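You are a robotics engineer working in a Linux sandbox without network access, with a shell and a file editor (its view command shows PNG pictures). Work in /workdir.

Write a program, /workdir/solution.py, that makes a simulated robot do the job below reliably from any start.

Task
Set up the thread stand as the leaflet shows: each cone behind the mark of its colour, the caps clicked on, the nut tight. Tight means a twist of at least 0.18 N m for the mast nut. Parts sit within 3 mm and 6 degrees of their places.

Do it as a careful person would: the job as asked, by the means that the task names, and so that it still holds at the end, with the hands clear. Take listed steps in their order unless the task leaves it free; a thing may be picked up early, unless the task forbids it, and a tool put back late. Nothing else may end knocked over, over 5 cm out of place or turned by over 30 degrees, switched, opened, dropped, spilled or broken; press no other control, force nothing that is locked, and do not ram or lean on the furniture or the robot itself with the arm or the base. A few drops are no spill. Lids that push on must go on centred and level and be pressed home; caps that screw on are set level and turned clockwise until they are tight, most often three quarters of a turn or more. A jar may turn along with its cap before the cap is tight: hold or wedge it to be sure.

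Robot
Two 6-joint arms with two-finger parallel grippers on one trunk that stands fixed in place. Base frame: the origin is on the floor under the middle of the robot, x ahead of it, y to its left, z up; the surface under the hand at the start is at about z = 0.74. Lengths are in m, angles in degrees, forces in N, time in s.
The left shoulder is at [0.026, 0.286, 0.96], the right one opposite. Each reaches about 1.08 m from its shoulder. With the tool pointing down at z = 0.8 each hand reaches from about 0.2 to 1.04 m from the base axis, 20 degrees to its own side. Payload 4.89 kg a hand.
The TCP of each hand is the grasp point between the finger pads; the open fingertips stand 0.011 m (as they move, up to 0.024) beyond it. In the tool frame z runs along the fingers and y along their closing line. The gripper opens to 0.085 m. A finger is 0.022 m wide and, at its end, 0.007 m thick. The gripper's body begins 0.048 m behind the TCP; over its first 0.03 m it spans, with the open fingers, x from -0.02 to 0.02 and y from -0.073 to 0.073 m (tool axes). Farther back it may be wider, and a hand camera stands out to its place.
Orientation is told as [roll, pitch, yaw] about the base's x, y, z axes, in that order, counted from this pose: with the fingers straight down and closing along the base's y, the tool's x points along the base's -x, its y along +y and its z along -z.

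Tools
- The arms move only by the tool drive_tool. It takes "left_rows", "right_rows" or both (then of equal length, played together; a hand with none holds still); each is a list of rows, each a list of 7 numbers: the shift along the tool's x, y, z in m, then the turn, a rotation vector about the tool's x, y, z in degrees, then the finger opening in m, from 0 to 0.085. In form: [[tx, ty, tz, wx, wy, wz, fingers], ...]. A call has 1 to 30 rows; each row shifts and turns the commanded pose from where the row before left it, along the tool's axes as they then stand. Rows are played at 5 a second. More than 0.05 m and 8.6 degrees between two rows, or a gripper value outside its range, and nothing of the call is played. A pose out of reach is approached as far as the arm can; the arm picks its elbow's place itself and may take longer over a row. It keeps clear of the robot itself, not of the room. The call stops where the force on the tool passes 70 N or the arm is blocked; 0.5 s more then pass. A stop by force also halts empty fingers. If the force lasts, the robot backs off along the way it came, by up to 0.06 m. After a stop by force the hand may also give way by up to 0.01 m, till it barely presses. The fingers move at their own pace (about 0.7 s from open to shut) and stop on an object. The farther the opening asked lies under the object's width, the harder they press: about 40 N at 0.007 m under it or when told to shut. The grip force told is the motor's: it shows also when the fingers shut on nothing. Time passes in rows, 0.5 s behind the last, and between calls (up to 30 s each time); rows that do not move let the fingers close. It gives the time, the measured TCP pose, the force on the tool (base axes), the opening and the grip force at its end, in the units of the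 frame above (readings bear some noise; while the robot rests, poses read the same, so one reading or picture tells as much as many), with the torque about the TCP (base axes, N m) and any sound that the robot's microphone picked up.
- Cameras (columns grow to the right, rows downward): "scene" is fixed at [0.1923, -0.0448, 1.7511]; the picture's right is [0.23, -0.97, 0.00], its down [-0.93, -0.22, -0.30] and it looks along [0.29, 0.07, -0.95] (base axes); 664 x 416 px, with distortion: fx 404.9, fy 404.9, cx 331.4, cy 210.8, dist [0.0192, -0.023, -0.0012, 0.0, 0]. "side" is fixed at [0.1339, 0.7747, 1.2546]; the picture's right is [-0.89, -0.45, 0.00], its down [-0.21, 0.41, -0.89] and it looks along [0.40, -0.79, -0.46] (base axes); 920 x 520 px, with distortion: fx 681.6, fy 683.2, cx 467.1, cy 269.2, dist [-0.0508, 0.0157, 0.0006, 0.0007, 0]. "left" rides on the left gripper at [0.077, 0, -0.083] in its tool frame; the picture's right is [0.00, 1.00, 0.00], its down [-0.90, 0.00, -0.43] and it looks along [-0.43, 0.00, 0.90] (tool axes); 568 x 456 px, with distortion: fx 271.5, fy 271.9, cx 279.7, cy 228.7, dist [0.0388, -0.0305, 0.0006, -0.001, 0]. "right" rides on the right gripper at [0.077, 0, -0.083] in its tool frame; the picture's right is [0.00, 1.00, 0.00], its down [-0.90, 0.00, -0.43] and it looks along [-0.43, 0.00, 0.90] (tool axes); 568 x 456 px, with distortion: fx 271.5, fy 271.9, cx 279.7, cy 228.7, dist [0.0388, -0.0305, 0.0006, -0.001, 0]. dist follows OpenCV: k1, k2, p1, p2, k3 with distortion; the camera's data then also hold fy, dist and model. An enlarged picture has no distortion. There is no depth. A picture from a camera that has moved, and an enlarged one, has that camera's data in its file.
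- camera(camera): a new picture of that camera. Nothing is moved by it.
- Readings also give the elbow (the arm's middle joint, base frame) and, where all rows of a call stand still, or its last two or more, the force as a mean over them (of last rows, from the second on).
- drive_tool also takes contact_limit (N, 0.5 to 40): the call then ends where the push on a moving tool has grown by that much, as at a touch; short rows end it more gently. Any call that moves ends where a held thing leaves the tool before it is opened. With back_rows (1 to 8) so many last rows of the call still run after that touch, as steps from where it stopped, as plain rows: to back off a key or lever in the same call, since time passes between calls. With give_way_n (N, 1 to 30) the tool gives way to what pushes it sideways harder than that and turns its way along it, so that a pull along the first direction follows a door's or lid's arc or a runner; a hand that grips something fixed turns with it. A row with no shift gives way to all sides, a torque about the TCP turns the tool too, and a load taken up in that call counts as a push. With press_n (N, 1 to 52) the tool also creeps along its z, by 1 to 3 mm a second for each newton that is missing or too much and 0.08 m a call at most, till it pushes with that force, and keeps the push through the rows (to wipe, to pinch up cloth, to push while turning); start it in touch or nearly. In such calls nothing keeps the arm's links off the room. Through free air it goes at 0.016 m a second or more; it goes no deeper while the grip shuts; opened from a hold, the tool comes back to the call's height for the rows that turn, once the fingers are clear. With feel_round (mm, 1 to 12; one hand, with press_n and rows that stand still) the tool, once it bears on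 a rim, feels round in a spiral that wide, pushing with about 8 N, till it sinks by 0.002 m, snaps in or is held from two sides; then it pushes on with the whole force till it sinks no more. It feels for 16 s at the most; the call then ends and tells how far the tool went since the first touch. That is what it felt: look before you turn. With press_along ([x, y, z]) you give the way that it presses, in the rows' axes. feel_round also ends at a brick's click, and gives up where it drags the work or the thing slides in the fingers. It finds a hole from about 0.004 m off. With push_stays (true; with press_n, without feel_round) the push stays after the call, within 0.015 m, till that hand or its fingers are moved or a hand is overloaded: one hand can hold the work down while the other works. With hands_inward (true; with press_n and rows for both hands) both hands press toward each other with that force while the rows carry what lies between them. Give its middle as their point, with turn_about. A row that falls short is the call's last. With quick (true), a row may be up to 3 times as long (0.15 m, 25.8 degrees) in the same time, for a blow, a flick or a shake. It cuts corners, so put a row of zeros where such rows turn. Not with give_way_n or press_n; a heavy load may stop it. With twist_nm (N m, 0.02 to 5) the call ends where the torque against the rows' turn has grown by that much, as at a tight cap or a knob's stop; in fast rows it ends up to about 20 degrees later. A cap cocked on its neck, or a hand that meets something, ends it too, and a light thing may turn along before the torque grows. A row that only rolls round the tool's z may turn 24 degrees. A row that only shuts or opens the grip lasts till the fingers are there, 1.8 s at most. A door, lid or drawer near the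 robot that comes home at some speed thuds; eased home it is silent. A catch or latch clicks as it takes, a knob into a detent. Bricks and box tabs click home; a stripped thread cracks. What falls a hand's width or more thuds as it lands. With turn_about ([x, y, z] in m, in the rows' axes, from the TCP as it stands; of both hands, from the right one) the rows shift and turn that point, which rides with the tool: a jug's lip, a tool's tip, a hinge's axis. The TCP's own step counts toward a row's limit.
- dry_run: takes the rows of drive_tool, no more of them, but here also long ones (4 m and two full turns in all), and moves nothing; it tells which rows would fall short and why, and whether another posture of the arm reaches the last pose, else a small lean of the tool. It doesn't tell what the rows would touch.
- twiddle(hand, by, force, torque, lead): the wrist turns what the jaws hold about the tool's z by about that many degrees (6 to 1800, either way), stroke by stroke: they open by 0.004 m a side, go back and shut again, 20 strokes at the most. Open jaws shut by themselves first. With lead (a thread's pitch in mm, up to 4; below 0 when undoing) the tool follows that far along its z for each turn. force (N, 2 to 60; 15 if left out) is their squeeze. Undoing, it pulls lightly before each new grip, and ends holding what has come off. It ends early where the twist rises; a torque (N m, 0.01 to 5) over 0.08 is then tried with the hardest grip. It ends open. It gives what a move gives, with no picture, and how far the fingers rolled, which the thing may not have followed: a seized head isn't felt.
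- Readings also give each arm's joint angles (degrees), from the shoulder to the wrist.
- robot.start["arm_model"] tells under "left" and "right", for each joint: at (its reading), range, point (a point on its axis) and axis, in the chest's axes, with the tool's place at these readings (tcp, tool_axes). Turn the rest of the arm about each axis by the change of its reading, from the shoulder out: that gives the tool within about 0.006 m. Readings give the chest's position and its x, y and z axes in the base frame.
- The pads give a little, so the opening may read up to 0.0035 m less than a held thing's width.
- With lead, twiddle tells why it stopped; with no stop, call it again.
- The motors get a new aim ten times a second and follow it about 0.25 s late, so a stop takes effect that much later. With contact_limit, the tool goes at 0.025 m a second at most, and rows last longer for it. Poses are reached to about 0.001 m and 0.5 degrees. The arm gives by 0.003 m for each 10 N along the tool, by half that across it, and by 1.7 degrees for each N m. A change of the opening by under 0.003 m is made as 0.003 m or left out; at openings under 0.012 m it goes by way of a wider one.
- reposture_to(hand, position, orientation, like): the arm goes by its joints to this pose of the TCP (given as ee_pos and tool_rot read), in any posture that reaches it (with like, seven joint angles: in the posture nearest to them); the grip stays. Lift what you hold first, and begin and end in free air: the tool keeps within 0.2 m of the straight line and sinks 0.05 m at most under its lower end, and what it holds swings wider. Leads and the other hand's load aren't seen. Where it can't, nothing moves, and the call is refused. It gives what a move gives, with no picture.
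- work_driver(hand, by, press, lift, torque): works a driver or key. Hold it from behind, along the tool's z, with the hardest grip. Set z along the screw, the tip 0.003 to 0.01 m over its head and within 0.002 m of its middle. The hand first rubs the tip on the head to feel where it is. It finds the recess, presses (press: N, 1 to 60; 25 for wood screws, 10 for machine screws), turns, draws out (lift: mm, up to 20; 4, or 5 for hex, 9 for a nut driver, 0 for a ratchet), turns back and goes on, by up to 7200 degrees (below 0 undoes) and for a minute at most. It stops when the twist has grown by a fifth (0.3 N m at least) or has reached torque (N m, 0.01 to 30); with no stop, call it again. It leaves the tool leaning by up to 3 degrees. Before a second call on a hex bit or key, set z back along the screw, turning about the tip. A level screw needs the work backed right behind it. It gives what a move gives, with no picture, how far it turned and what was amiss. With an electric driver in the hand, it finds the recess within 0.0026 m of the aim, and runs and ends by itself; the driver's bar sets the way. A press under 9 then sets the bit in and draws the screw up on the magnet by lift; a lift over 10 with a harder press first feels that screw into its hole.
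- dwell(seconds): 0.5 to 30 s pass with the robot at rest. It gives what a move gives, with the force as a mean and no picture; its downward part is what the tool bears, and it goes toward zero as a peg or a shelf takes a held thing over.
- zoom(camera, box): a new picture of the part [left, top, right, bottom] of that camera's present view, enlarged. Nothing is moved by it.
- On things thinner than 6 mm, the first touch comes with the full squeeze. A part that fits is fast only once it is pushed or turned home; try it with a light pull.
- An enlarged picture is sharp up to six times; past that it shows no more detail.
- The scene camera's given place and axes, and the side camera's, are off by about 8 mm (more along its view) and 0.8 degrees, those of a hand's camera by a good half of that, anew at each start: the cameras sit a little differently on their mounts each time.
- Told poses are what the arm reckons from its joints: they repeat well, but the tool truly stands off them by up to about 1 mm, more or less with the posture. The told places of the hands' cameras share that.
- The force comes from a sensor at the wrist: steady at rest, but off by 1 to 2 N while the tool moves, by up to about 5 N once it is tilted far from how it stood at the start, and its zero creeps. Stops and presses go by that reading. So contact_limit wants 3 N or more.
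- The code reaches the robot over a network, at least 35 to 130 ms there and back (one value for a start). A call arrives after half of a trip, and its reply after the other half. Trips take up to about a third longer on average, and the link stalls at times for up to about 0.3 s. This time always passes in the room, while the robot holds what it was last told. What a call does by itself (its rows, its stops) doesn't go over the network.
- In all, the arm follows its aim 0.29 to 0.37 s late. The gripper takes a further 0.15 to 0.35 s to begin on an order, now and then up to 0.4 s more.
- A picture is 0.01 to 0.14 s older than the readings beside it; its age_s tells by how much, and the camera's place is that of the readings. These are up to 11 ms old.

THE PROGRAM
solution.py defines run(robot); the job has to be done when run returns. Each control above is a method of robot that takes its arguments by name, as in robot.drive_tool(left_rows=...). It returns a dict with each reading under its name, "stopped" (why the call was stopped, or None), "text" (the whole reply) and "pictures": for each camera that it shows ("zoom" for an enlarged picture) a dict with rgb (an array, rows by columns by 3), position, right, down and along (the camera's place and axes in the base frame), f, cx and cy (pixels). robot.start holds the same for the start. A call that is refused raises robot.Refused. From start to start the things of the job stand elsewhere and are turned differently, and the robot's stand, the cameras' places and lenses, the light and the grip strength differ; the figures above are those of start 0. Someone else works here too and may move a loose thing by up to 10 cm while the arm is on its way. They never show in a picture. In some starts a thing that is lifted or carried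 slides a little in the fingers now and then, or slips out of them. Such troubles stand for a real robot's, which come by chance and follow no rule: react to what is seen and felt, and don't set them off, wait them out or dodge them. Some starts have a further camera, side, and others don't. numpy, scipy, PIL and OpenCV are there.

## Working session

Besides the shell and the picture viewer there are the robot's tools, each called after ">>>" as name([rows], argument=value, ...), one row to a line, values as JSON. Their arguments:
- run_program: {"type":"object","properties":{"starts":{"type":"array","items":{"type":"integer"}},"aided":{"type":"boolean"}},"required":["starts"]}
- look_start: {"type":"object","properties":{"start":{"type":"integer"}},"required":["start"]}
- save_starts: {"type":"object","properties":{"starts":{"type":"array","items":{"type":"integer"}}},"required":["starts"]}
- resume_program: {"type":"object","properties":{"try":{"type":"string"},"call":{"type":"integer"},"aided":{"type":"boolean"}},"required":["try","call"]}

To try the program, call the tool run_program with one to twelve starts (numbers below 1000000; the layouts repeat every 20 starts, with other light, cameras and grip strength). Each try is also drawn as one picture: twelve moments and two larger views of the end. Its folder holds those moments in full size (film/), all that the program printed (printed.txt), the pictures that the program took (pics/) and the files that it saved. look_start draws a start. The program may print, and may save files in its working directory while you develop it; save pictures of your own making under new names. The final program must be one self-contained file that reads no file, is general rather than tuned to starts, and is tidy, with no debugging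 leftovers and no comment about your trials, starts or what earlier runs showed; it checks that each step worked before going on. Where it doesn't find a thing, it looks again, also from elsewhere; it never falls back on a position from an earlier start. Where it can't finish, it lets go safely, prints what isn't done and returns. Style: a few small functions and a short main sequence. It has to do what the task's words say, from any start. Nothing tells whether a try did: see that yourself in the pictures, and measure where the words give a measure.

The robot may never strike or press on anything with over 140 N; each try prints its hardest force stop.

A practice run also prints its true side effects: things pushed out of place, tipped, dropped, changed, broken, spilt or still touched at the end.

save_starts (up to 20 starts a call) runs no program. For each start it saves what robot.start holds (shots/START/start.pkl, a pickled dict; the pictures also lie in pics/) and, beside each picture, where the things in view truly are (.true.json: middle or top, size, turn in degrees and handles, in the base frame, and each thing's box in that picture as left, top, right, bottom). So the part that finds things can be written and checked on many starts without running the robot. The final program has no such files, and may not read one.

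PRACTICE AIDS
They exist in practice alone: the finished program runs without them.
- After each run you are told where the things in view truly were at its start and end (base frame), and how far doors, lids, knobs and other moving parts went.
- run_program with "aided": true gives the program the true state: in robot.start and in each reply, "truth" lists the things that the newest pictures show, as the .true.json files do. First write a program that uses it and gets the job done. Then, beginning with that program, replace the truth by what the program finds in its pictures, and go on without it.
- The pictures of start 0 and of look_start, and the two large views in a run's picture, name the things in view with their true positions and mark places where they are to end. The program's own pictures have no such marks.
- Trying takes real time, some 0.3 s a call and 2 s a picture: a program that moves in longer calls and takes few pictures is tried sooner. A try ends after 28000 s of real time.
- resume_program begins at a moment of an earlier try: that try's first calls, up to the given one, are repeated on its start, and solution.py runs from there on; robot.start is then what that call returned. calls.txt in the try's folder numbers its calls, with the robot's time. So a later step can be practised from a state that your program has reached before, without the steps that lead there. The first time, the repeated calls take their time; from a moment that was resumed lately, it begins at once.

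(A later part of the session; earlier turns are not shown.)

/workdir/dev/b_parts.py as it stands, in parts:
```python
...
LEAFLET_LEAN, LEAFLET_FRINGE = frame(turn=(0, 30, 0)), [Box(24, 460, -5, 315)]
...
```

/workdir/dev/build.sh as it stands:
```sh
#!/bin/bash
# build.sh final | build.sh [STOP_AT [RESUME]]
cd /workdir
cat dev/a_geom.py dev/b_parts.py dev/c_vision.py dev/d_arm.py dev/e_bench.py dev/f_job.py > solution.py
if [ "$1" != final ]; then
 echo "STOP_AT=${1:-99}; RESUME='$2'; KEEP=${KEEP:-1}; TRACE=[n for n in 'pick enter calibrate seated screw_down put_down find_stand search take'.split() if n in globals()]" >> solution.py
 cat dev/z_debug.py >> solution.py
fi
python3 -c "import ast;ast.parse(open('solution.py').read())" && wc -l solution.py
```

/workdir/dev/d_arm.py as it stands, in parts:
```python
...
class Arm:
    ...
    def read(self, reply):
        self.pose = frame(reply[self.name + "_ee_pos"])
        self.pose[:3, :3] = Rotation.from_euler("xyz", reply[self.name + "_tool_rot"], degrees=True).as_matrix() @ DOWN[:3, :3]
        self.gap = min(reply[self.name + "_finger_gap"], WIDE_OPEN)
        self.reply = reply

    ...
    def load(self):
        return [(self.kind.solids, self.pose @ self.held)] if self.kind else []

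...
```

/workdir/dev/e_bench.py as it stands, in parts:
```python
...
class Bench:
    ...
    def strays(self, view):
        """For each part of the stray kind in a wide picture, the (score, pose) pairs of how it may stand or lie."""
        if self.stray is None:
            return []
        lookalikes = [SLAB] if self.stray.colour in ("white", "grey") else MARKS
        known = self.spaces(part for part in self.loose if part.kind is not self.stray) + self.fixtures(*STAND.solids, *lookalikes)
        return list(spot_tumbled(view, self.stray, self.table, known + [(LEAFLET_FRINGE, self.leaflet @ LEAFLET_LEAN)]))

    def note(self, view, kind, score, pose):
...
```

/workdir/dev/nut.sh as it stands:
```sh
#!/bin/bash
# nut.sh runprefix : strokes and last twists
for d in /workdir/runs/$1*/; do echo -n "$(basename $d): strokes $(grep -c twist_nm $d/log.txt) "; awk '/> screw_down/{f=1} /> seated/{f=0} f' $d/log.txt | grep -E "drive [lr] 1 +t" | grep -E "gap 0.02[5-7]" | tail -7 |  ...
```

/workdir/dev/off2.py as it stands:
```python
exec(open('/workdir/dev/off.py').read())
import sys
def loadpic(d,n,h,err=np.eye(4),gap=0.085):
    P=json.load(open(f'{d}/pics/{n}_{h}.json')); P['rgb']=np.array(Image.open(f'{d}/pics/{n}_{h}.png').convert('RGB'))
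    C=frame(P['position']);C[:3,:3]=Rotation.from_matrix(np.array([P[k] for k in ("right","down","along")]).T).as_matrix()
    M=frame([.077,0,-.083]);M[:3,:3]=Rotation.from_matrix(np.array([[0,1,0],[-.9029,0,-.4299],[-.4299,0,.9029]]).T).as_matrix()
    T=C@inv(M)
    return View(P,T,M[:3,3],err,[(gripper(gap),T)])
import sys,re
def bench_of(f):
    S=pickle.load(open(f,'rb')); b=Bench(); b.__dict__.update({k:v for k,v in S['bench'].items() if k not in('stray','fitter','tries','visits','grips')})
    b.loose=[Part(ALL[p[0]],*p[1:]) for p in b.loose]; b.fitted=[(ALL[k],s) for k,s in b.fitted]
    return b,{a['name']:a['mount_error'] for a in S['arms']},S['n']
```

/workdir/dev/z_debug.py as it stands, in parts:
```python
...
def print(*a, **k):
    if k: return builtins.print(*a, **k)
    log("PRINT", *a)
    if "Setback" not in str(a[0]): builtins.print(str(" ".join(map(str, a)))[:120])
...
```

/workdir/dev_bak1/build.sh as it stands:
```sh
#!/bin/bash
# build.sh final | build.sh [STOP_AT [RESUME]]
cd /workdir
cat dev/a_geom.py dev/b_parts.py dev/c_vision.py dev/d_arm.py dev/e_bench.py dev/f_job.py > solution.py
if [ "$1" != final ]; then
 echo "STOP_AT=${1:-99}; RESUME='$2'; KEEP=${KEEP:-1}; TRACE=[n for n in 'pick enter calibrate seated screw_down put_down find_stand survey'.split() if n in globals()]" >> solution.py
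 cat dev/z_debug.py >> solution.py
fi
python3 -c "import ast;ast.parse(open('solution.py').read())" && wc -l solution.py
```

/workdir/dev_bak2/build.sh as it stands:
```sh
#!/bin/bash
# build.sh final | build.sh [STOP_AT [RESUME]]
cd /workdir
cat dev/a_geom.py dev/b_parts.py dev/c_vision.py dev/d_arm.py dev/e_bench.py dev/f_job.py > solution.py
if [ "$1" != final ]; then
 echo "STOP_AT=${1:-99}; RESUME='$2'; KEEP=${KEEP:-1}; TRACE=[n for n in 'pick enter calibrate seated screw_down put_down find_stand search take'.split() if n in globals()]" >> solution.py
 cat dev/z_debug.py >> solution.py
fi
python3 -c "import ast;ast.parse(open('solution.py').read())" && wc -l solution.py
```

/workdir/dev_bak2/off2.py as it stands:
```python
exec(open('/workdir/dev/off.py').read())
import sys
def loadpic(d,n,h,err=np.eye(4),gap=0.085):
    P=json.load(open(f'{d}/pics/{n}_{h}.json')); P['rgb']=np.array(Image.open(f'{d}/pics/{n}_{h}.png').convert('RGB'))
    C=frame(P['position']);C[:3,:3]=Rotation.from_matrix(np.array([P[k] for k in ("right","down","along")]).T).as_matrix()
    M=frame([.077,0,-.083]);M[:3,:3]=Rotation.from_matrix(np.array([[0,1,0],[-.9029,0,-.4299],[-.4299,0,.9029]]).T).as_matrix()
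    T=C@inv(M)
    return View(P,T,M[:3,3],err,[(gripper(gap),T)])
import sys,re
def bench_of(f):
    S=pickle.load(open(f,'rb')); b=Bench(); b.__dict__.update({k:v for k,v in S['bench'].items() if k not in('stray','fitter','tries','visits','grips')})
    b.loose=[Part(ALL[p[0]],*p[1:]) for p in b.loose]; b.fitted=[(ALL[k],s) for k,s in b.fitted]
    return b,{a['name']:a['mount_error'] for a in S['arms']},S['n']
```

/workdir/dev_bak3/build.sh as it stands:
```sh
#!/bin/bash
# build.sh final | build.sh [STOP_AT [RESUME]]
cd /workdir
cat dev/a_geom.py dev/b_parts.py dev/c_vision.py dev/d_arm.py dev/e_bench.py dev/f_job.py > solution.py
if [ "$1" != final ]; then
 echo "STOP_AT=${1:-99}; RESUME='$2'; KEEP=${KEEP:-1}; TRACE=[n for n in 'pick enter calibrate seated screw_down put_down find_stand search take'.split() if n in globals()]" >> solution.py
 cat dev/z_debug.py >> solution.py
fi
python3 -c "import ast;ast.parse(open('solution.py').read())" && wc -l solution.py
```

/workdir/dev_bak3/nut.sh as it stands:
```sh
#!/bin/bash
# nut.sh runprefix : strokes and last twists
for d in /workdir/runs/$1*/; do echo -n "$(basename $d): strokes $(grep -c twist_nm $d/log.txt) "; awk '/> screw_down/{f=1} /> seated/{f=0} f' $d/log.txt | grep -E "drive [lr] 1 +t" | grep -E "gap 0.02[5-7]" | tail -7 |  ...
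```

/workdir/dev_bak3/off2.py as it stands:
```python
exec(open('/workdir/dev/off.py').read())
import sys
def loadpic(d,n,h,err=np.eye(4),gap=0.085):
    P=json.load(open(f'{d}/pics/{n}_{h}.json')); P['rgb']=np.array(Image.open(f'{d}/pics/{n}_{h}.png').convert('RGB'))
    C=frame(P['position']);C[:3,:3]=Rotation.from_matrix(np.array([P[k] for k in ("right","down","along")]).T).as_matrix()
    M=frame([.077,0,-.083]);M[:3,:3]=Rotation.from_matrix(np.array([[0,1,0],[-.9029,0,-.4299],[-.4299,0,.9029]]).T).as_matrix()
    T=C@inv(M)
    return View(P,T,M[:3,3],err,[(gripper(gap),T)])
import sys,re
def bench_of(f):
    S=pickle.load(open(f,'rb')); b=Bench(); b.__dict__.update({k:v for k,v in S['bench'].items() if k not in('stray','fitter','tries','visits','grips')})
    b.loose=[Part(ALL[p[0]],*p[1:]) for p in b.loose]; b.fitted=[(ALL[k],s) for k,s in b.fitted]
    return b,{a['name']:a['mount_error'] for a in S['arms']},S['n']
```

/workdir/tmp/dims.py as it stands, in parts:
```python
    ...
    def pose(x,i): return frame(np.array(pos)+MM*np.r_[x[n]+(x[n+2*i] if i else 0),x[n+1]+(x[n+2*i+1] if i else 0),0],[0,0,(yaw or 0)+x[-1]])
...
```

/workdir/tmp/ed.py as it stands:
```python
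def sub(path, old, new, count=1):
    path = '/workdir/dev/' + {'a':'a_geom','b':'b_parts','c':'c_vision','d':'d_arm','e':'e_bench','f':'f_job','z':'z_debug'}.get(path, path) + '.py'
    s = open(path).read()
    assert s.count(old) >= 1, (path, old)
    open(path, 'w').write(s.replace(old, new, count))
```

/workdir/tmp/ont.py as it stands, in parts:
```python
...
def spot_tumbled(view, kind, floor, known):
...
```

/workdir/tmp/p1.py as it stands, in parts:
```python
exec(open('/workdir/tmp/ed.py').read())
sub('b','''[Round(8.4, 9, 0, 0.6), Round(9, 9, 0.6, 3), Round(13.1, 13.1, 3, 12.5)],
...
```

View /workdir/tmp/m.jpg

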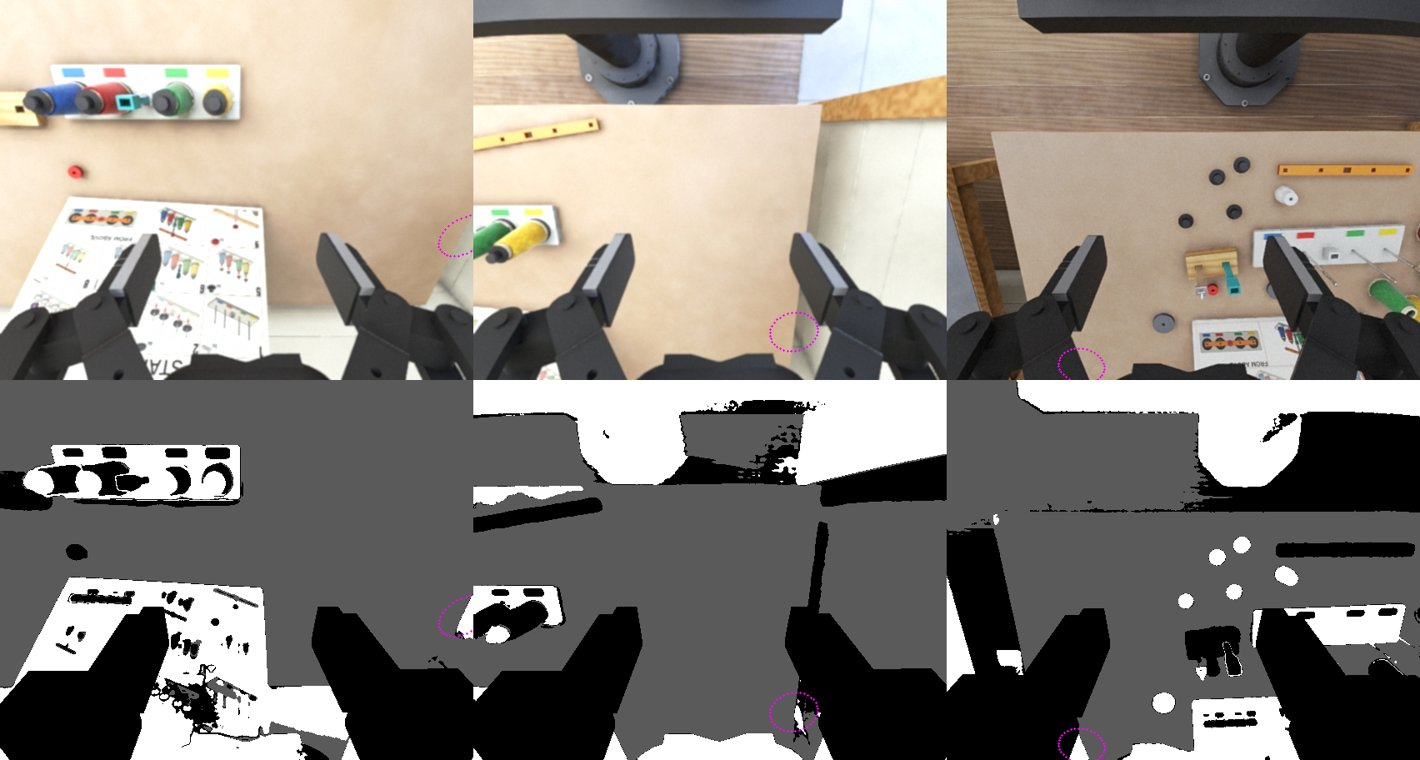

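```bash
cd /workdir; cat > tmp/ont3.py <<'EOF'
exec(open('/workdir/tmp/rod1.py').read().split("if __name__")[0])
C={}; out=[]
for l in open('/workdir/tmp/ont.txt'):
    m=re.match(r'(\w+) (\S+) (\d+) (.*?) \[(.*?)\] s(\S+)',l)
    d='/workdir/runs/'+m.group(2)
    if d not in C: C[d]=pickle.load(open(d+'/state00.pkl','rb'))['bench']['places']
    xy=np.array(m.group(5).split(),float); P=C[d]
    dy=max(xy[1]-P[:,1].max(),P[:,1].min()-xy[1],0); dx=max(xy[0]-P[:,0].max(),P[:,0].min()-xy[0],0)
    if dy>0.03 or dx>0.1: out.append((m.group(1),m.group(2),m.group(4),xy,m.group(6),round(dx,2),round(dy,2)))
for o in out: print(*o)
print([ (d[-2:],round(P[:,1].min(),2),round(P[:,1].max(),2)) for d,P in C.items()])
EOF
python3 tmp/ont3.py
```

```text
Traceback (most recent call last):
  File "/workdir/tmp/ont3.py", line 6, in <module>
    if d not in C: C[d]=pickle.load(open(d+'/state00.pkl','rb'))['bench']['places']
                                    ~~~~^^^^^^^^^^^^^^^^^^^^^^^
FileNotFoundError: [Errno 2] No such file or directory: '/workdir/runs/030_start41/state00.pkl'
```

```bash
cd /workdir; sed -i "s#open(d+'/state00.pkl','rb')#open(sorted(glob.glob(d+'/state*.pkl'))[0],'rb')#" tmp/ont3.py; python3 tmp/ont3.py | sed 's/np.float64//g'
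```

```text
real 030_start41 mast foot [ 0.67 -0.51] 0.88 0.01 0.19
real 030_start41 mast foot [ 0.67 -0.51] 0.91 0.01 0.19
real 030_start41 mast foot [ 0.67 -0.51] 0.89 0.01 0.19
real 030_start41 mast foot [ 0.67 -0.51] 0.90 0.01 0.19
real 030_start41 mast rod [ 0.54 -0.4 ] 0.78 0 0.08
real 030_start41 mast rod [ 0.53 -0.4 ] 0.46 0 0.08
FAKE 030_start41 mast rod [ 0.32 -0.61] 0.59 0.07 0.29
real 030_start41 mast rod [ 0.54 -0.41] 0.77 0 0.09
real 030_start41 mast rod [ 0.54 -0.41] 0.88 0 0.09
real 030_start41 mast rod [ 0.54 -0.41] 0.61 0 0.09
real 030_start43 mast foot [ 0.53 -0.51] 0.86 0 0.04
real 030_start43 mast foot [ 0.53 -0.51] 0.91 0 0.04
FAKE 030_start43 mast rod [ 0.43 -0.51] 0.84 0 0.04
real 030_start43 mast rod [ 0.61 -0.51] 0.78 0 0.04
real 030_start43 mast rod [ 0.61 -0.51] 0.86 0 0.04
real 030_start45 mast rod [ 0.56 -0.47] 0.85 0 0.18
real 030_start45 mast rod [ 0.56 -0.47] 0.83 0 0.18
real 030_start45 mast rod [ 0.57 -0.46] 0.60 0 0.17
real 030_start50 mast foot [ 0.66 -0.47] 0.90 0 0.08
real 030_start50 mast foot [ 0.66 -0.47] 0.91 0 0.08
real 030_start50 mast foot [ 0.66 -0.48] 0.92 0 0.09
real 030_start50 mast rod [ 0.53 -0.5 ] 0.70 0 0.11
real 030_start50 mast rod [ 0.53 -0.5 ] 0.89 0 0.11
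FAKE 030_start54 cap [ 0.93 -0.57] 0.66 0.14 0.22
real 030_start56 mast foot [ 0.56 -0.5 ] 0.75 0 0.03
FAKE 030_start56 mast rod [ 0.29 -0.66] 0.58 0.09 0.19
real 031_start69 red cone [0.76 0.16] 0.79 0.11 0
real 031_start69 red cone [0.76 0.16] 0.73 0.11 0
real 031_start69 red cone [0.76 0.16] 0.81 0.11 0
real 031_start69 red cone [0.76 0.16] 0.74 0.11 0
real 031_start69 red cone [0.76 0.14] 0.65 0.11 0
FAKE 031_start71 holder [0.31 0.4 ] 0.61 0.12 0.0
FAKE 031_start71 holder [0.32 0.39] 0.83 0.11 0
FAKE 032_start77 mast rod [0.82 0.57] 0.63 0.15 0.33
FAKE 032_start77 mast rod [0.84 0.58] 0.72 0.17 0.34
FAKE 032_start86 cushion [ 0.23 -0.11] 0.51 0.13 0
[('41', (-0.32), (0.37)), ('43', (-0.47), (0.31)), ('45', (-0.29), (0.44)), ('50', (-0.39), (0.36)), ('54', (-0.35), (0.38)), ('56', (-0.47), (0.34)), ('60', (-0.36), (0.43)), ('66', (-0.45), (0.3)), ('68', (-0.4), (0.4)), ('69', (-0.51), (0.26)), ('71', (-0.29), (0.4)), ('73', (-0.33), (0.4)), ('75', (-0.43), (0.33)), ('77', (-0.47), (0.24)), ('79', (-0.45), (0.39)), ('86', (-0.45), (0.3)), ('89', (-0.51), (0.26))]
```

```bash
cd /workdir; cat > tmp/p2.py <<'EOF'
exec(open('/workdir/tmp/ed.py').read())
sub('e','''        return list(spot_tumbled(view, self.stray, self.table, known + [(LEAFLET_FRINGE, self.leaflet @ LEAFLET_LEAN)]))
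''','''        finds = spot_tumbled(view, self.stray, self.table, known + [(LEAFLET_FRINGE, self.leaflet @ LEAFLET_LEAN)])
        return [likely for likely in finds if self.credible(*likely[0])]

    def credible(self, score, pose):
        """A find far from all else may be the table's edge, so it has to match well."""
        return score > 0.78 or np.linalg.norm(self.places - pose[:3, 3], axis=1).min() < 0.16
''')
EOF
python3 tmp/p2.py; KEEP=0 dev/build.sh 99 /workdir/runs/032_start75/state19_1.pkl; grep -n "^546 \|^545 " runs/032_start75/calls.txt
```

```text
1792 solution.py
545:545 805.8 s drive_tool
546:546 807.1 s drive_tool
```

>>> resume_program(try="032_start75", call=546)

```text
start 75: the program ran to its end; ended at 1218 s after 233 calls; force stops 0; side effects: none; picture: runs/033_start75/film.png
truly, at the start (base frame, m): thread stand base middle [0.577, -0.083, 0.801], turned -77.0 degrees; cone cushion middle [0.439, 0.205, 0.744], turned -156.0 degrees; cone holder middle [0.628, 0.321, 0.758], turned -149.0 degrees; thread cone middle [0.726, 0.152, 0.782], turned -88.0 degrees; cone cushion middle [0.747, 0.039, 0.744], turned 27.0 degrees; cone holder middle [0.5, 0.328, 0.758], turned -114.0 degrees; thread cone middle [0.636, 0.152, 0.782], turned -81.0 degrees; cone cushion middle [0.544, 0.165, 0.744], turned -41.0 degrees; cone holder middle [0.876, 0.231, 0.758], turned -97.0 degrees; thread cone middle [0.769, 0.232, 0.782], turned -114.0 degrees; cone cushion middle [0.718, -0.105, 0.744], turned 161.0 degrees; cone holder middle [0.428, 0.129, 0.758], turned 32.0 degrees; thread cone middle [0.646, 0.23, 0.782], turned -85.0 degrees; mast foot middle [0.66, -0.31, 0.795], turned -90.0 degrees; mast rod middle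 [0.66, -0.37, 0.802], turned -90.0 degrees; thread guide bar middle [0.452, -0.312, 0.745], turned 87.0 degrees
truly, at the end (base frame, m): thread stand base middle [0.578, -0.083, 0.801], turned -77.0 degrees; cone cushion middle [0.612, -0.2, 0.758], turned -87.0 degrees; cone holder middle [0.574, -0.03, 0.781], turned 168.0 degrees; thread cone middle [0.559, 0.039, 0.805], turned -166.0 degrees; cone cushion middle [0.574, -0.03, 0.758], turned -52.0 degrees; cone holder middle [0.559, 0.038, 0.781], turned 170.0 degrees; thread cone middle [0.574, -0.03, 0.805], turned -173.0 degrees; cone cushion middle [0.559, 0.038, 0.758], turned -124.0 degrees; cone holder middle [0.612, -0.2, 0.781], turned 3.0 degrees; thread cone middle [0.597, -0.133, 0.805], turned -9.0 degrees; cone cushion middle [0.597, -0.131, 0.758], turned -90.0 degrees; cone holder middle [0.597, -0.132, 0.781], turned 132.0 degrees; thread cone middle [0.612, -0.202, 0.805], turned -88.0 degrees; mast foot middle [0.585, -0.081, 0.805], turned 101.0 degrees; mast rod middle [0.585, -0.081, 0.892], turned -79.0 degrees; thread guide bar middle [0.585, -0.081, 0.933], turned -76.0 degrees
The thread stand is set up.
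```

```bash
cd /workdir; grep -E "measured|SETBACK|> |fit nut|limit': 4" runs/033_start75/log.txt | cut -c1-170; dev/nut.sh 033
```

```text
[546|806s] > take   nut
[546|806s] SETBACK no nut was found
[548|808s] > search   nut
[574|841s] > take   nut
[574|841s] > pick right  nut nut
[577|846s] fit nut share 0.78 (796.5,-240.8,740.1|[-0. -0.  0.]) d (-1.0,-0.3,-0.1|[-0. -0.  0.])
[577|847s] fit nut share 0.78 (797.4,-240.7,754.7|[178.3  15.7   3.2]) d (-0.0,-0.0,-0.0|[-0.   0.2 -0. ])
[577|849s] measured nut 15 hub [ 796.5 -240.8  747.4] tilt 0.0 head 150.2 
[580|852s] fit nut share 0.7 (795.7,-240.8,739.6|[-0. -0.  0.]) d (-0.7,-0.0,-0.5|[-0. -0. -0.])
[580|852s] fit nut share 0.77 (797.4,-240.8,755.1|[178.4  15.7   2.5]) d (0.1,0.1,-0.4|[ 0.1 -0.4  0. ])
[580|852s] fit nut share 0.78 (797.4,-240.8,755.3|[178.5  15.7   2.3]) d (-0.1,0.0,-0.1|[ 0.1 -0.1  0. ])
[580|853s] measured nut 5 hub [ 797.5 -240.9  748. ] tilt 178.3 head -23.1 
[583|857s] fit nut share 0.77 (797.5,-240.6,755.4|[178.6  15.7   2.2]) d (0.1,-0.2,-0.1|[ 0.1 -0.1 -0. ])
[583|857s] measured nut 5 hub [ 797.6 -240.6  748.1] tilt 178.5 head -20.5 
[586|860s] > put_down right  
[591|870s] fit nut share 0.77 (487.6,-437.9,808.9|[-106.9  -82.5  -56.8]) d (0.1,0.0,0.3|[0.  0.3 0. ])
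[591|870s] fit nut share 0.82 (487.6,-437.9,808.7|[-106.7  -82.3  -57.1]) d (-0.0,0.0,0.4|[-0.   0.6  0. ])
[591|870s] fit nut share 0.83 (487.6,-437.9,808.6|[-106.7  -82.3  -57.1]) d (-0.1,0.0,0.5|[-0.   0.6  0. ])
[593|874s]    drive r 1 {'contact_limit': 4} t 885.5 [0.4836, -0.4462, 0.7645] [-0.2, 57.0, -105.4] F [-3.0, -0.4, 1.8] gap 0.0269 34.7 Tq [-0.13, -0.13, -0.28] STOP stop
[595|876s] > take   nut
[595|876s] > pick right  nut nut
[598|883s] fit nut share 0.79 (488.3,-417.6,739.9|[ 0. -0.  0.]) d (-0.1,-1.0,-0.3|[ 0. -0.  0.])
[598|884s] fit nut share 0.83 (488.4,-416.5,755.0|[-104.8  144.3    1.1]) d (0.5,0.1,-0.3|[ 0.4 -1.8 -0.5])
[598|884s] fit nut share 0.84 (488.4,-416.6,755.3|[-104.7  144.2    1.3]) d (0.1,-0.0,-0.3|[-0.  -0.2 -0. ])
[598|885s] measured nut 15 hub [ 488.5 -416.4  748. ] tilt 178.0 head 61.1 
[605|892s] fit nut share 0.89 (488.4,-416.3,754.9|[-105.5  145.2    0.1]) d (-0.3,0.0,0.5|[-0.1  1.5  0. ])
[605|892s] fit nut share 0.93 (488.6,-416.4,754.8|[-105.6  145.4   -0.1]) d (0.0,-0.2,0.1|[0.  0.3 0. ])
[605|892s] measured nut 5 hub [ 488.6 -416.3  747.5] tilt 179.7 head 23.6 
[608|895s] > put_down right  
[612|905s]    drive r 11  t 922.3 [0.4833, 0.2302, 0.812] [-0.5, 50.1, -105.4] F [-2.1, -0.4, 1.5] gap 0.0192 0.1 Tq [-0.12, -0.1, -0.15] STOP stopped in row 11 (right ha
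[612|905s] SETBACK the nut left the fingers
[614|907s] > search   nut
[640|942s] > take   nut
[640|942s] > pick left  nut nut
[643|947s] fit nut share 0.76 (443.2,209.7,740.2|[ 0.  0. -0.]) d (-0.7,-0.1,-0.0|[ 0.  0. -0.])
[643|947s] fit nut share 0.79 (443.2,209.7,740.1|[   0.    -0.  -172.2]) d (0.2,0.2,-0.1|[ 0.  0. -0.])
[643|949s] measured nut 15 hub [443.2 209.7 747.3] tilt 0.0 head 111.4 
[646|953s] fit nut share 0.64 (442.6,209.2,738.9|[   0.     0.  -172.2]) d (0.6,0.5,-1.1|[-0.  0. -0.])
[646|953s] fit nut share 0.83 (443.6,209.0,756.0|[179.6  12.2   1.1]) d (-0.4,0.5,-1.2|[ 0.   0.3 -0. ])
[646|954s] measured nut 5 hub [443.5 209.  749. ] tilt 179.4 head 4.3 
[649|959s] fit nut share 0.85 (442.8,209.4,755.4|[-179.5  -11.9   -0. ]) d (-0.7,-0.4,0.9|[ 0.2 -0.6  0.1])
[649|959s] fit nut share 0.88 (442.7,209.4,755.3|[-179.5  -11.9    0.1]) d (-0.0,-0.0,0.0|[ 0.  -0.1 -0. ])
[649|959s] measured nut 3 hub [442.7 209.4 748.1] tilt 179.8 head 120.8 
[652|963s] > put_down left  
[657|974s] fit nut share 0.54 (486.0,296.2,804.9|[-80.1 -61.3 -80.2]) d (-0.3,0.2,-0.2|[ 0.1 -0.1  0. ])
[657|974s] fit nut share 0.86 (486.2,297.2,802.5|[-77.9 -59.6 -81.6]) d (-2.7,0.1,0.8|[0.1 2.5 0. ])
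[657|974s] fit nut share 0.87 (486.3,297.2,802.2|[-77.9 -59.7 -81.4]) d (-3.0,0.2,0.8|[0.2 2.4 0.2])
[659|977s]    drive l 1 {'contact_limit': 4} t 1004.9 [0.4831, 0.284, 0.7655] [0.3, 46.9, -104.8] F [-1.2, -0.8, 1.0] gap 0.0259 26.7 Tq [-0.06, -0.05, -0.14] STOP stoppe
[661|979s] > take   nut
[661|979s] > pick left  nut nut
[664|984s] fit nut share 0.66 (489.4,298.9,751.4|[-48.1  61.1  65.4]) d (-0.1,-0.0,1.1|[ 1.6  2.7 -0.5])
[664|985s] fit nut share 0.83 (488.9,296.7,752.8|[-57.   73.7  59. ]) d (0.5,-0.0,-0.2|[ 3.  -2.3 -0.2])
[664|985s] fit nut share 0.85 (489.0,296.8,752.4|[-57.   73.6  59.1]) d (0.4,-0.1,0.1|[-0.1 -0.1  0. ])
[664|986s] measured nut 15 hub [490.9 303.8 752.7] tilt 87.6 head 75.3 
[668|992s] fit nut share 0.8 (489.2,297.0,753.9|[-57.3  74.3  58.7]) d (-1.4,-0.1,0.3|[ 0.1  0.8 -0. ])
[668|992s] fit nut share 0.8 (489.2,297.0,753.9|[-57.4  74.3  58.6]) d (-0.0,0.0,0.0|[ 0.   0.1 -0. ])
[668|992s] fit nut share 0.69 (494.1,315.6,754.4|[ 80.6  62.4 -79.2]) d (-1.2,0.4,-1.0|[ 0.2  0.5 -0. ])
[668|992s] fit nut share 0.71 (494.1,315.7,754.5|[ 80.8  62.5 -79.1]) d (-0.0,0.0,-0.0|[0.  0.2 0. ])
[668|992s] measured nut 2 hub [491.1 304.  754.1] tilt 88.5 head 75.2 
[671|995s] > put_down left  
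[675|1003s] fit nut share 0.79 (488.2,304.4,795.3|[  -0.5    0.  -104.8]) d (-0.2,0.1,0.0|[ 0.  -0.2 -0. ])
[675|1003s] fit nut share 0.7 (488.7,306.2,794.7|[   5.6    4.7 -104.8]) d (-2.0,0.2,-0.5|[ 0.   6.5 -0.1])
[675|1003s] fit nut share 0.69 (488.7,306.2,794.7|[   5.8    4.7 -104.9]) d (-2.0,0.2,-0.6|[ 0.2  6.6 -0.2])
[677|1007s]    drive l 1 {'contact_limit': 4} t 1042.2 [0.4835, 0.2869, 0.764] [0.2, 48.8, -105.1] F [-0.8, -0.7, 1.9] gap 0.0262 35.0 Tq [-0.05, -0.04, -0.16] STOP stopp
[679|1009s] > take   nut
[681|1011s] > pick right  nut nut
[684|1017s] fit nut share 0.77 (485.6,304.1,740.9|[-0. -0.  0.]) d (-1.2,-0.3,0.7|[-0. -0.  0.])
[684|1017s] fit nut share 0.88 (485.9,303.9,740.1|[   0.    -0.  -167.4]) d (0.3,0.4,-0.1|[0. 0. 0.])
[684|1019s] measured nut 15 hub [485.9 303.9 747.4] tilt 0.0 head 143.3 
[687|1023s] fit nut share 0.78 (486.2,303.7,739.7|[  -0.    -0.  -167.4]) d (-0.3,0.3,-0.5|[-0. -0.  0.])
[687|1023s] fit nut share 0.78 (485.2,303.6,741.1|[-0. -0. -0.]) d (-0.4,-0.5,0.3|[-0. -0. -0.])
[687|1023s] measured nut 2 hub [485.2 303.6 748.4] tilt 0.0 head 172.1 
[690|1026s] > enter right  nut
[693|1033s] fit nut share 0.63 (595.4,-113.6,966.0|[ -0.1  -0.2 -77. ]) d (-0.1,0.1,-0.4|[ 0. -0.  0.])
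[693|1033s] fit nut share 0.78 (595.7,-114.9,964.8|[ -1.   -0.9 -77. ]) d (1.2,0.1,-1.6|[-0.2 -1.1 -0. ])
[693|1033s] fit nut share 0.77 (595.7,-114.8,964.7|[ -0.2   0.3 -77. ]) d (1.2,0.1,-1.7|[-0.3  0.2  0. ])
[697|1041s]    drive r 1 {'contact_limit': 4} t 1077.2 [0.5857, -0.0805, 0.9737] [0.2, 1.0, -77.4] F [0.6, -0.1, 2.1] gap 0.0269 35.1 Tq [-0.09, 0.1, 0.0] STOP stopped in
[699|1047s] > screw_down right left  nut
[752|1387s]    drive r 10 {'twist_nm': 0.1} t 1184.8 [0.5855, -0.0809, 0.9666] [0.0, -0.1, -26.1] F [0.6, 1.2, 0.9] gap 0.0269 45.1 Tq [-0.14, 0.07, -0.06] STOP stopped i
[775|1480s] > seated right  nut
[776|1481s] fit nut share 0.76 (585.2,-80.6,938.0|[ -0.2  -0.3 -77.3]) d (-0.1,-0.5,-0.5|[ 0.  -0.3 -0. ])
033_start75: strokes 10 0.18 0.18 0.23 0.24 0.24 0.26 0.3  | share 0.76 (585.2,-80.6,938.0|[ -0.2  -0.3 -77.3]) d (-0.1,-0.5,-0.5|[ 0.  -0.3 -0. ])
```

```bash
cd /workdir; KEEP=0 dev/build.sh 99 /workdir/runs/032_start75/state19_1.pkl; cat >> solution.py <<'EOF'
_att = attitudes; _FL = [True]; _ent = enter
def attitudes(kind, along):
    return list(_att(kind, along))[:1] if _FL[0] else _att(kind, along)
def enter(*a):
    _FL[0] = False
    return _ent(*a)
EOF
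```

```text
1792 solution.py
```

>>> resume_program(try="032_start75", call=546)

```text
start 75: the program ran to its end; ended at 1141 s after 197 calls; force stops 0; side effects: none; picture: runs/034_start75/film.png
truly, at the start (base frame, m): thread stand base middle [0.577, -0.083, 0.801], turned -77.0 degrees; cone cushion middle [0.439, 0.205, 0.744], turned -156.0 degrees; cone holder middle [0.628, 0.321, 0.758], turned -149.0 degrees; thread cone middle [0.726, 0.152, 0.782], turned -88.0 degrees; cone cushion middle [0.747, 0.039, 0.744], turned 27.0 degrees; cone holder middle [0.5, 0.328, 0.758], turned -114.0 degrees; thread cone middle [0.636, 0.152, 0.782], turned -81.0 degrees; cone cushion middle [0.544, 0.165, 0.744], turned -41.0 degrees; cone holder middle [0.876, 0.231, 0.758], turned -97.0 degrees; thread cone middle [0.769, 0.232, 0.782], turned -114.0 degrees; cone cushion middle [0.718, -0.105, 0.744], turned 161.0 degrees; cone holder middle [0.428, 0.129, 0.758], turned 32.0 degrees; thread cone middle [0.646, 0.23, 0.782], turned -85.0 degrees; mast foot middle [0.66, -0.31, 0.795], turned -90.0 degrees; mast rod middle [0.66, -0.37, 0.802], turned -90.0 degrees; thread guide bar middle [0.452, -0.312, 0.745], turned 87.0 degrees
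truly, at the end (base frame, m): thread stand base middle [0.578, -0.083, 0.801], turned -77.0 degrees; cone cushion middle [0.612, -0.2, 0.758], turned -87.0 degrees; thread cone middle [0.559, 0.039, 0.805], turned -166.0 degrees; cone cushion middle [0.574, -0.03, 0.758], turned -52.0 degrees; thread cone middle [0.574, -0.03, 0.805], turned -173.0 degrees; cone cushion middle [0.559, 0.038, 0.758], turned -124.0 degrees; thread cone middle [0.597, -0.133, 0.805], turned -9.0 degrees; cone cushion middle [0.597, -0.131, 0.758], turned -90.0 degrees; thread cone middle [0.612, -0.202, 0.805], turned -88.0 degrees; mast foot middle [0.585, -0.081, 0.805], turned 102.0 degrees; mast rod middle [0.585, -0.081, 0.892], turned -79.0 degrees; thread guide bar middle [0.585, -0.081, 0.933], turned -76.0 degrees; spool cap middle [0.597, -0.132, 0.858], turned 24.0 degrees; spool cap middle [0.559, 0.038, 0.858], turned -175.0 degrees; spool cap middle [0.612, -0.2, 0.858], turned -29.0 degrees; spool cap middle [0.574, -0.03, 0.858], turned -146.0 degrees
The thread stand is set up.
```

```bash
cd /workdir; grep -E "measured|SETBACK|> |grip|limit': 4" runs/034_start75/log.txt | cut -c1-150; dev/nut.sh 034
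```

```text
[546|0s] > take   nut
[546|0s] SETBACK no nut was found
[548|1s] > search   nut
[574|33s] > take   nut
[574|33s] > pick right  nut nut
[577|37s] measured nut 2 hub [ 796.6 -240.6  747.3] tilt 0.0 head 84.5 
[578|38s] grip [0.   0.   0.04] crowd 0 0.9s
[580|40s] measured nut 2 hub [ 795.9 -240.7  747. ] tilt 0.0 head 73.3 
[583|42s] > enter right  nut
[590|54s]    drive r 1 {'contact_limit': 4} t 871.3 [0.5857, -0.0785, 0.973] [0.1, -0.4, -77.2] F [0.2, 0.4, 0.9] gap 0.0269 35.0 Tq [-0.06, 0.03, 0.0
[590|54s] SETBACK the nut meets no thread, so it must be upside down
[592|56s] > put_down right  
[599|69s]    drive r 1 {'contact_limit': 4} t 886.6 [0.4841, -0.4475, 0.7683] [0.4, 57.0, -104.7] F [-2.0, -0.4, 2.8] gap 0.0269 35.5 Tq [-0.14, -0.06
[601|71s] > take   nut
[601|71s] > pick right  nut nut
[604|79s] measured nut 15 hub [ 488.9 -416.8  747.1] tilt 179.6 head 82.1 
[609|81s] grip [-30.4  -40.     0.04] crowd 0 2.3s
[611|86s] measured nut 5 hub [ 488.8 -416.5  747.4] tilt 179.7 head 49.5 
[614|88s] > put_down right  
[622|106s]    drive r 1 {'contact_limit': 4} t 927.7 [0.4832, 0.2325, 0.7644] [0.1, 48.0, -104.7] F [-2.0, -0.6, 2.1] gap 0.0269 35.2 Tq [-0.1, -0.13,
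[624|108s] > take   nut
[626|111s] > pick left  nut nut
[629|118s] measured nut 15 hub [456.  259.7 753. ] tilt 87.8 head 75.5 
[630|119s] grip [-104.45  -40.      0.04] crowd 0 1.1s
[633|123s] measured nut 1 hub [455.7 259.9 754.2] tilt 87.6 head 73.5 
[636|126s] > put_down left  
[642|136s]    drive l 1 {'contact_limit': 4} t 967.4 [0.484, 0.2605, 0.7643] [0.3, 47.6, -104.7] F [-0.3, -1.7, 1.8] gap 0.0273 35.4 Tq [0.06, 0.0, -0
[644|138s] > take   nut
[646|140s] > pick right  nut nut
[649|147s] measured nut 15 hub [488.  278.7 747.3] tilt 0.0 head -173.1 
[650|149s] grip [-0.1   0.    0.04] crowd 0 1.2s
[652|151s] measured nut 2 hub [487.7 278.6 747.4] tilt 0.0 head -163.7 
[655|153s] > enter right  nut
[662|167s]    drive r 1 {'contact_limit': 4} t 1002.8 [0.5864, -0.0812, 0.9727] [-0.1, 0.3, -77.3] F [0.2, 0.1, 1.9] gap 0.0259 30.6 Tq [-0.09, 0.08, 
[664|172s] > screw_down right left  nut
[717|545s]    drive r 10 {'twist_nm': 0.1} t 1109.2 [0.5854, -0.0806, 0.9671] [0.0, 0.1, -13.4] F [1.4, 0.7, 0.8] gap 0.0269 44.6 Tq [-0.09, 0.13, -0.
[740|648s] > seated right  nut
034_start75: strokes 10 0.14 0.18 0.19 0.24 0.25 0.27 0.26  | share 0.78 (585.0,-80.4,937.8|[  0.1  -0.4 -77.3]) d (-0.0,-0.4,-0.8|[ 0.3 -0.2 -0. ])
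```

```bash
cd /workdir; dev/build.sh final; python3 -m pyflakes solution.py 2>&1 | head; python3 - <<'EOF'
import re,ast
s=open('/workdir/solution.py').read()
t=ast.parse(s)
names=set()
for n in ast.walk(t):
    if isinstance(n,(ast.FunctionDef,ast.ClassDef)): names.add(n.name)
for n in t.body:
    if isinstance(n,ast.Assign):
        for x in ast.walk(n):
            if isinstance(x,ast.Name) and isinstance(x.ctx,ast.Store): names.add(x.id)
print([n for n in names if len(re.findall(r'\b'+n+r'\b',s))<2])
for f in ast.walk(t):
    if isinstance(f,ast.FunctionDef):
        used={x.id for x in ast.walk(f) if isinstance(x,ast.Name) and isinstance(x.ctx,ast.Load)}
        un=[a.arg for a in f.args.args if a.arg not in used and a.arg!='self']+[x.id for x in ast.walk(f) if isinstance(x,ast.Name) and isinstance(x.ctx,ast.Store) and x.id not in used and x.id!='_']
        if un: print(f.name,un)
        if f.end_lineno-f.lineno>24: print('long',f.name,f.end_lineno-f.lineno)
L=s.split('\n')
print(sum(len(l)>120 for l in L), sum(len(l)>130 for l in L), max(map(len,L)))
EOF
awk 'length>120{print FILENAME":"FNR": "$0}' dev/a_geom.py dev/b_parts.py dev/c_vision.py dev/d_arm.py | cut -c5-; head -3 solution.py
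```

```text
1659 solution.py
python3.13: No module named pyflakes
['run']
long fit 39
calibration ['miss']
withdraw ['attempt']
edges ['eye']
edges ['eye']
blobs ['count']
55 14 141
a_geom.py:108:                                                  for r, z in ((self.r0, self.z0), (self.r1, self.z1))]) for a in flanks])
a_geom.py:169:         grid = np.stack(np.meshgrid(*[np.linspace(a, b, int((b - a) / (5 * MM)) + 2) for a, b in spans]), -1).reshape(-1, 3)
b_parts.py:9: Kind = namedtuple("Kind", "name colour solids lines period width tips squeeze lying waist blank", defaults=(0,) * 6 + ((),))
b_parts.py:20:              MARKS + [ring(2.1, PIN_TOP, x, PIN_Y) for x in PIN_X] + [Box(14.7, 10.7, SOCKET_TOP, SOCKET_TOP, 0, PIN_Y)], 360)
b_parts.py:28: CAP = Kind("cap", "dark", [Round(17, 17, 0, 2), Round(17, 16.4, 2, 2.6), Round(9, 9, 2.6, 17.1), Round(9, 8.2, 17.1, 17.9)],
b_parts.py:34: ROD = Kind("mast rod", "grey", ROD_SHANK + [Box(21.8, 17.8, 89, 93.8), Box(13.8, 9.8, 93.8, 102.8), Round(2.9, 2.9, 102.8, 115.2)],
b_parts.py:38: NUT = Kind("nut", "red", [Round(8.4, 9, 0, 0.6), Round(9, 9, 0.6, 4), Round(12.5, 13.1, 4, 4.6), Round(13.1, 13.1, 4.6, 14.5)],
b_parts.py:51: OPEN_PADS = Kind("pads", "dark", [], [Stroke((x0, side * y0, z0), (x1, side * y1, z1)) for side in (-1, 1) for x0, y0, z0, x1, y1, z1 in (
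b_parts.py:52:     (-11, 42.7, -22, -11, 42.7, 4), (-8, 43.15, 11, 8, 43.15, 11), (11, 44, 6.8, 11, 48.5, 6.8), (11, 44.5, -27.1, 11, 49, -27.1),
b_parts.py:67:                for length, width, back, front, offset in ((22, 7, 38, 0, 3.5), (22, 7, 45, 6, 10), (28, 32, 60, 42, 16))]
b_parts.py:68:     return fingers + [Box(39, 2 * max(half + 32, 67), -100, tip - 58), Round(40, 40, -200, -95), Round(62, 62, -320, -190),
c_vision.py:15:         self.told[:3, :3] = Rotation.from_matrix(np.array([picture[k] for k in ("right", "down", "along")]).T).as_matrix()
c_vision.py:68:         spots = self.hit(np.stack(np.mgrid[:self.size[1]:4, :self.size[0]:4][::-1], -1), TABLE_GUESS).reshape(small.shape)
c_vision.py:93:         masks.update(grey=masks["white"] | masks["dark"], mark=np.any([masks[colour] for colour in THREAD_COLOURS], axis=0))
c_vision.py:182:     """For each tilt at which a dropped part may come to rest, its turns about its middle; `along` is a likely heading."""
c_vision.py:197:         miss = view.hit(np.array([moments["m10"], moments["m01"]]) / moments["m00"], height)[0] if moments["m00"] else spot
c_vision.py:218:         if in_work_area(place) and on_table(view, place) and 0.2 < len(blob) / max(view.silhouette(kind.solids, place).sum(), 1) < 6:
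c_vision.py:239: SLAB_RIMS = [slab_points([x], range(-32, 33, 8)) for x in (-152, 152)] + [slab_points(range(-140, 141, 20), [y]) for y in (-36, 36)]
c_vision.py:249:     prints = [(colour, slab_points(x + np.arange(-16, 17, 8), MARK_Y + np.array([-4, 0, 4])), 0.15) for colour, x in zip(colours, PIN_X)]
c_vision.py:270:     shifts = np.array([frame([x, y, 0]) for x in np.arange(-0.12, 0.121, 0.012) for y in np.arange(-0.12, 0.121, 0.008)])
c_vision.py:278:     votes = [[sum(view.sample(view.colours[colour], carry(stand, slab_points(x + np.arange(-14, 15, 4), [MARK_Y])))[0].sum()
c_vision.py:291:     beside = np.vstack([np.c_[np.full(15, -0.012), across, np.zeros(15)], on_leaflet([-0.012 - half, half + 0.012], up)])
c_vision.py:326:     """Pairs the edge points with the picture's edges within `reach` mm: points, pixels, normals and the reach in pixels."""
c_vision.py:332:     merit = np.sqrt(here) * np.exp(-(steps[1:-1, None] / reach) ** 2) * (here >= before) * (here > after) * (here > 0.09)
c_vision.py:390:     """The hand camera's mount error and the stand's pose that explain where each view alone put the stand and the pads."""
c_vision.py:391:     on_stand = np.vstack([slab_points(PIN_X, [MARK_Y]), MM * np.array([(x, PIN_Y, z) for x in PIN_X for z in (SLAB_TOP, 90)])])
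c_vision.py:403:         points = [carry(inv(view.told @ error), np.vstack([carry(stand, on_stand), carry(view.tool, on_pads)])) for view in views]
c_vision.py:404:         return np.concatenate([(view.pixels(here) - pixels)[view.inside(pixels)].ravel() for view, here, pixels in zip(views, points, seen)])
d_arm.py:25:     count = int(max(np.linalg.norm(goal[:3, 3] - start[:3, 3]) / 0.045, np.linalg.norm(turns[1] - turns[0]) / 8) / stride) + 1
d_arm.py:48:         self.pose[:3, :3] = Rotation.from_euler("xyz", reply[self.name + "_tool_rot"], degrees=True).as_matrix() @ DOWN[:3, :3]
d_arm.py:65:         return max((beyond, -outward), (within, outward), (across, np.array([0, self.side, 0])), key=lambda limit: limit[0])
d_arm.py:78:         return np.vstack([carry(tool, gripper_skin(opening))] + [joint + WRIST_JOINT for joint in self.wrist_joints(tool)[1:]])
d_arm.py:127:         return self.play([[0, 0, lead * angle / 360 / count, 0, 0, float(angle / count), self.opening]] * count, **options)
import contextlib
import itertools
from collections import namedtuple
```

```bash
cd /workdir; rm -rf dev_bak4; cp -r dev dev_bak4; cp solution.py tmp/before_tidy.py; awk 'length>120{print FILENAME":"FNR": "$0}' dev/e_bench.py dev/f_job.py | cut -c5-
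```

```text
e_bench.py:52:         return max([self.table + PIN_TOP * MM] + [carry(pose, corners(solids))[:, 2].max() for solids, pose in self.on_stand()])
e_bench.py:73:         return any(view.sample(view.silhouette(*cover), pose[:3, 3] + UP * 0.005)[0] for cover in self.spaces(cones) + self.fixtures(SLAB))
e_bench.py:104:         known = self.spaces(part for part in self.loose if part.kind is not self.stray) + self.fixtures(*STAND.solids, *lookalikes)
e_bench.py:115:         rivals = [other for other in self.loose if other.kind is kind and (apart(centre(other), centre(part)) < 0.024 or clash(other, part))]
e_bench.py:167:     """Looks at the stand from five sides to learn how the camera sits on the hand; gives the stand's pose and the views."""
e_bench.py:207:     bench.places = grid_within([pose[:3, 3] for pose in (bench.stand, *(part.pose for part in bench.loose))], bench.table)
f_job.py:69:     pad, floor = (kind.tips + 5, pose[2, 3] + kind.tips * MM) if upright(pose) else (kind.waist, lowest(kind, pose) + 2 * MM)
f_job.py:88:         tries = sum(apart(tool, other) < 0.015 and np.linalg.norm(turn_of(inv(other) @ tool)) < 25 for other in bench.grips)
f_job.py:89:         cost = 130 * passes + 250 * tries + 3 * abs(rest - np.clip(rest, *LEAN_RANGE)) + 0.3 * abs(lean) + 0.1 * abs(yaw)
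f_job.py:121:     fronts = [shifted(pose, -bench.leaflet[:3, 0] * max(carry(inv(bench.leaflet), pose[:3, 3])[0], 0)) for pose in across]
f_job.py:150:             pose, share = fit(view, kind, pose, (slack, slack, 1, slack / 2, slack / 2, slack), pivot=frame(hub(kind, pose)[:3, 3]))
f_job.py:171:     travel(arm, bench, tool_pose([*centre(known)[:2, 3], max(0.93, bench.top() + 0.05)], min(grip_yaws(kind, known.pose), key=abs)))
f_job.py:183:     """Takes a flat part that stands on its edge by its top, leans it toward the side with more room and lets it lie down."""
f_job.py:185:     tool = foot @ tool_pose(UP * (part.kind.width * MM + fingertip(thickness) - 0.007), wrap(heading(part.pose, 2) + 90, 180))
f_job.py:221:     tool = tool_on(kind, pose, grip.yaw + min(wrap(np.array(grip_yaws(kind, pose, grip.yaw)) - grip.yaw, 180), key=abs), grip.lean)
f_job.py:261:     """Sets the held part down on a free place that the arms `users` reach; a place where that fails is not used again."""
f_job.py:264:     costs = bench.crowding([np.vstack([arm.bulk(tool, WIDE_OPEN), carry(tool @ arm.held, skin(arm.kind.solids))]) for tool in tools])
f_job.py:303:     mast = [(FOOT, 0, 14, SOCKET, SOCKET_TOP), (ROD, 0, 94, FOOT_HEAD, 116), (BAR, 0, 188, SPIGOT, 197), (NUT, 0, 198, STUD, 210)]
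f_job.py:409:     """Turns the gripped nut in small steps and tells whether the twist rose for good; `slack` is the reading without load."""
f_job.py:460:         pose, share = fit(view, step.kind, seat, (1.5, 1.5, 2, 1, 1, 1.5 if step.kind.period else 0.01), bench.on_stand())
f_job.py:461:         if share > 0.5 and np.linalg.norm(pose[:3, 3] - seat[:3, 3]) < 0.0035 and np.linalg.norm(turn_of(inv(seat) @ pose)) < 6:
f_job.py:479:         to_part, to_seat = (arm.overreach(tool)[0] for tool in (tool_pose(centre(part)[:3, 3] + UP * 0.1), over_seat(bench, step)))
```

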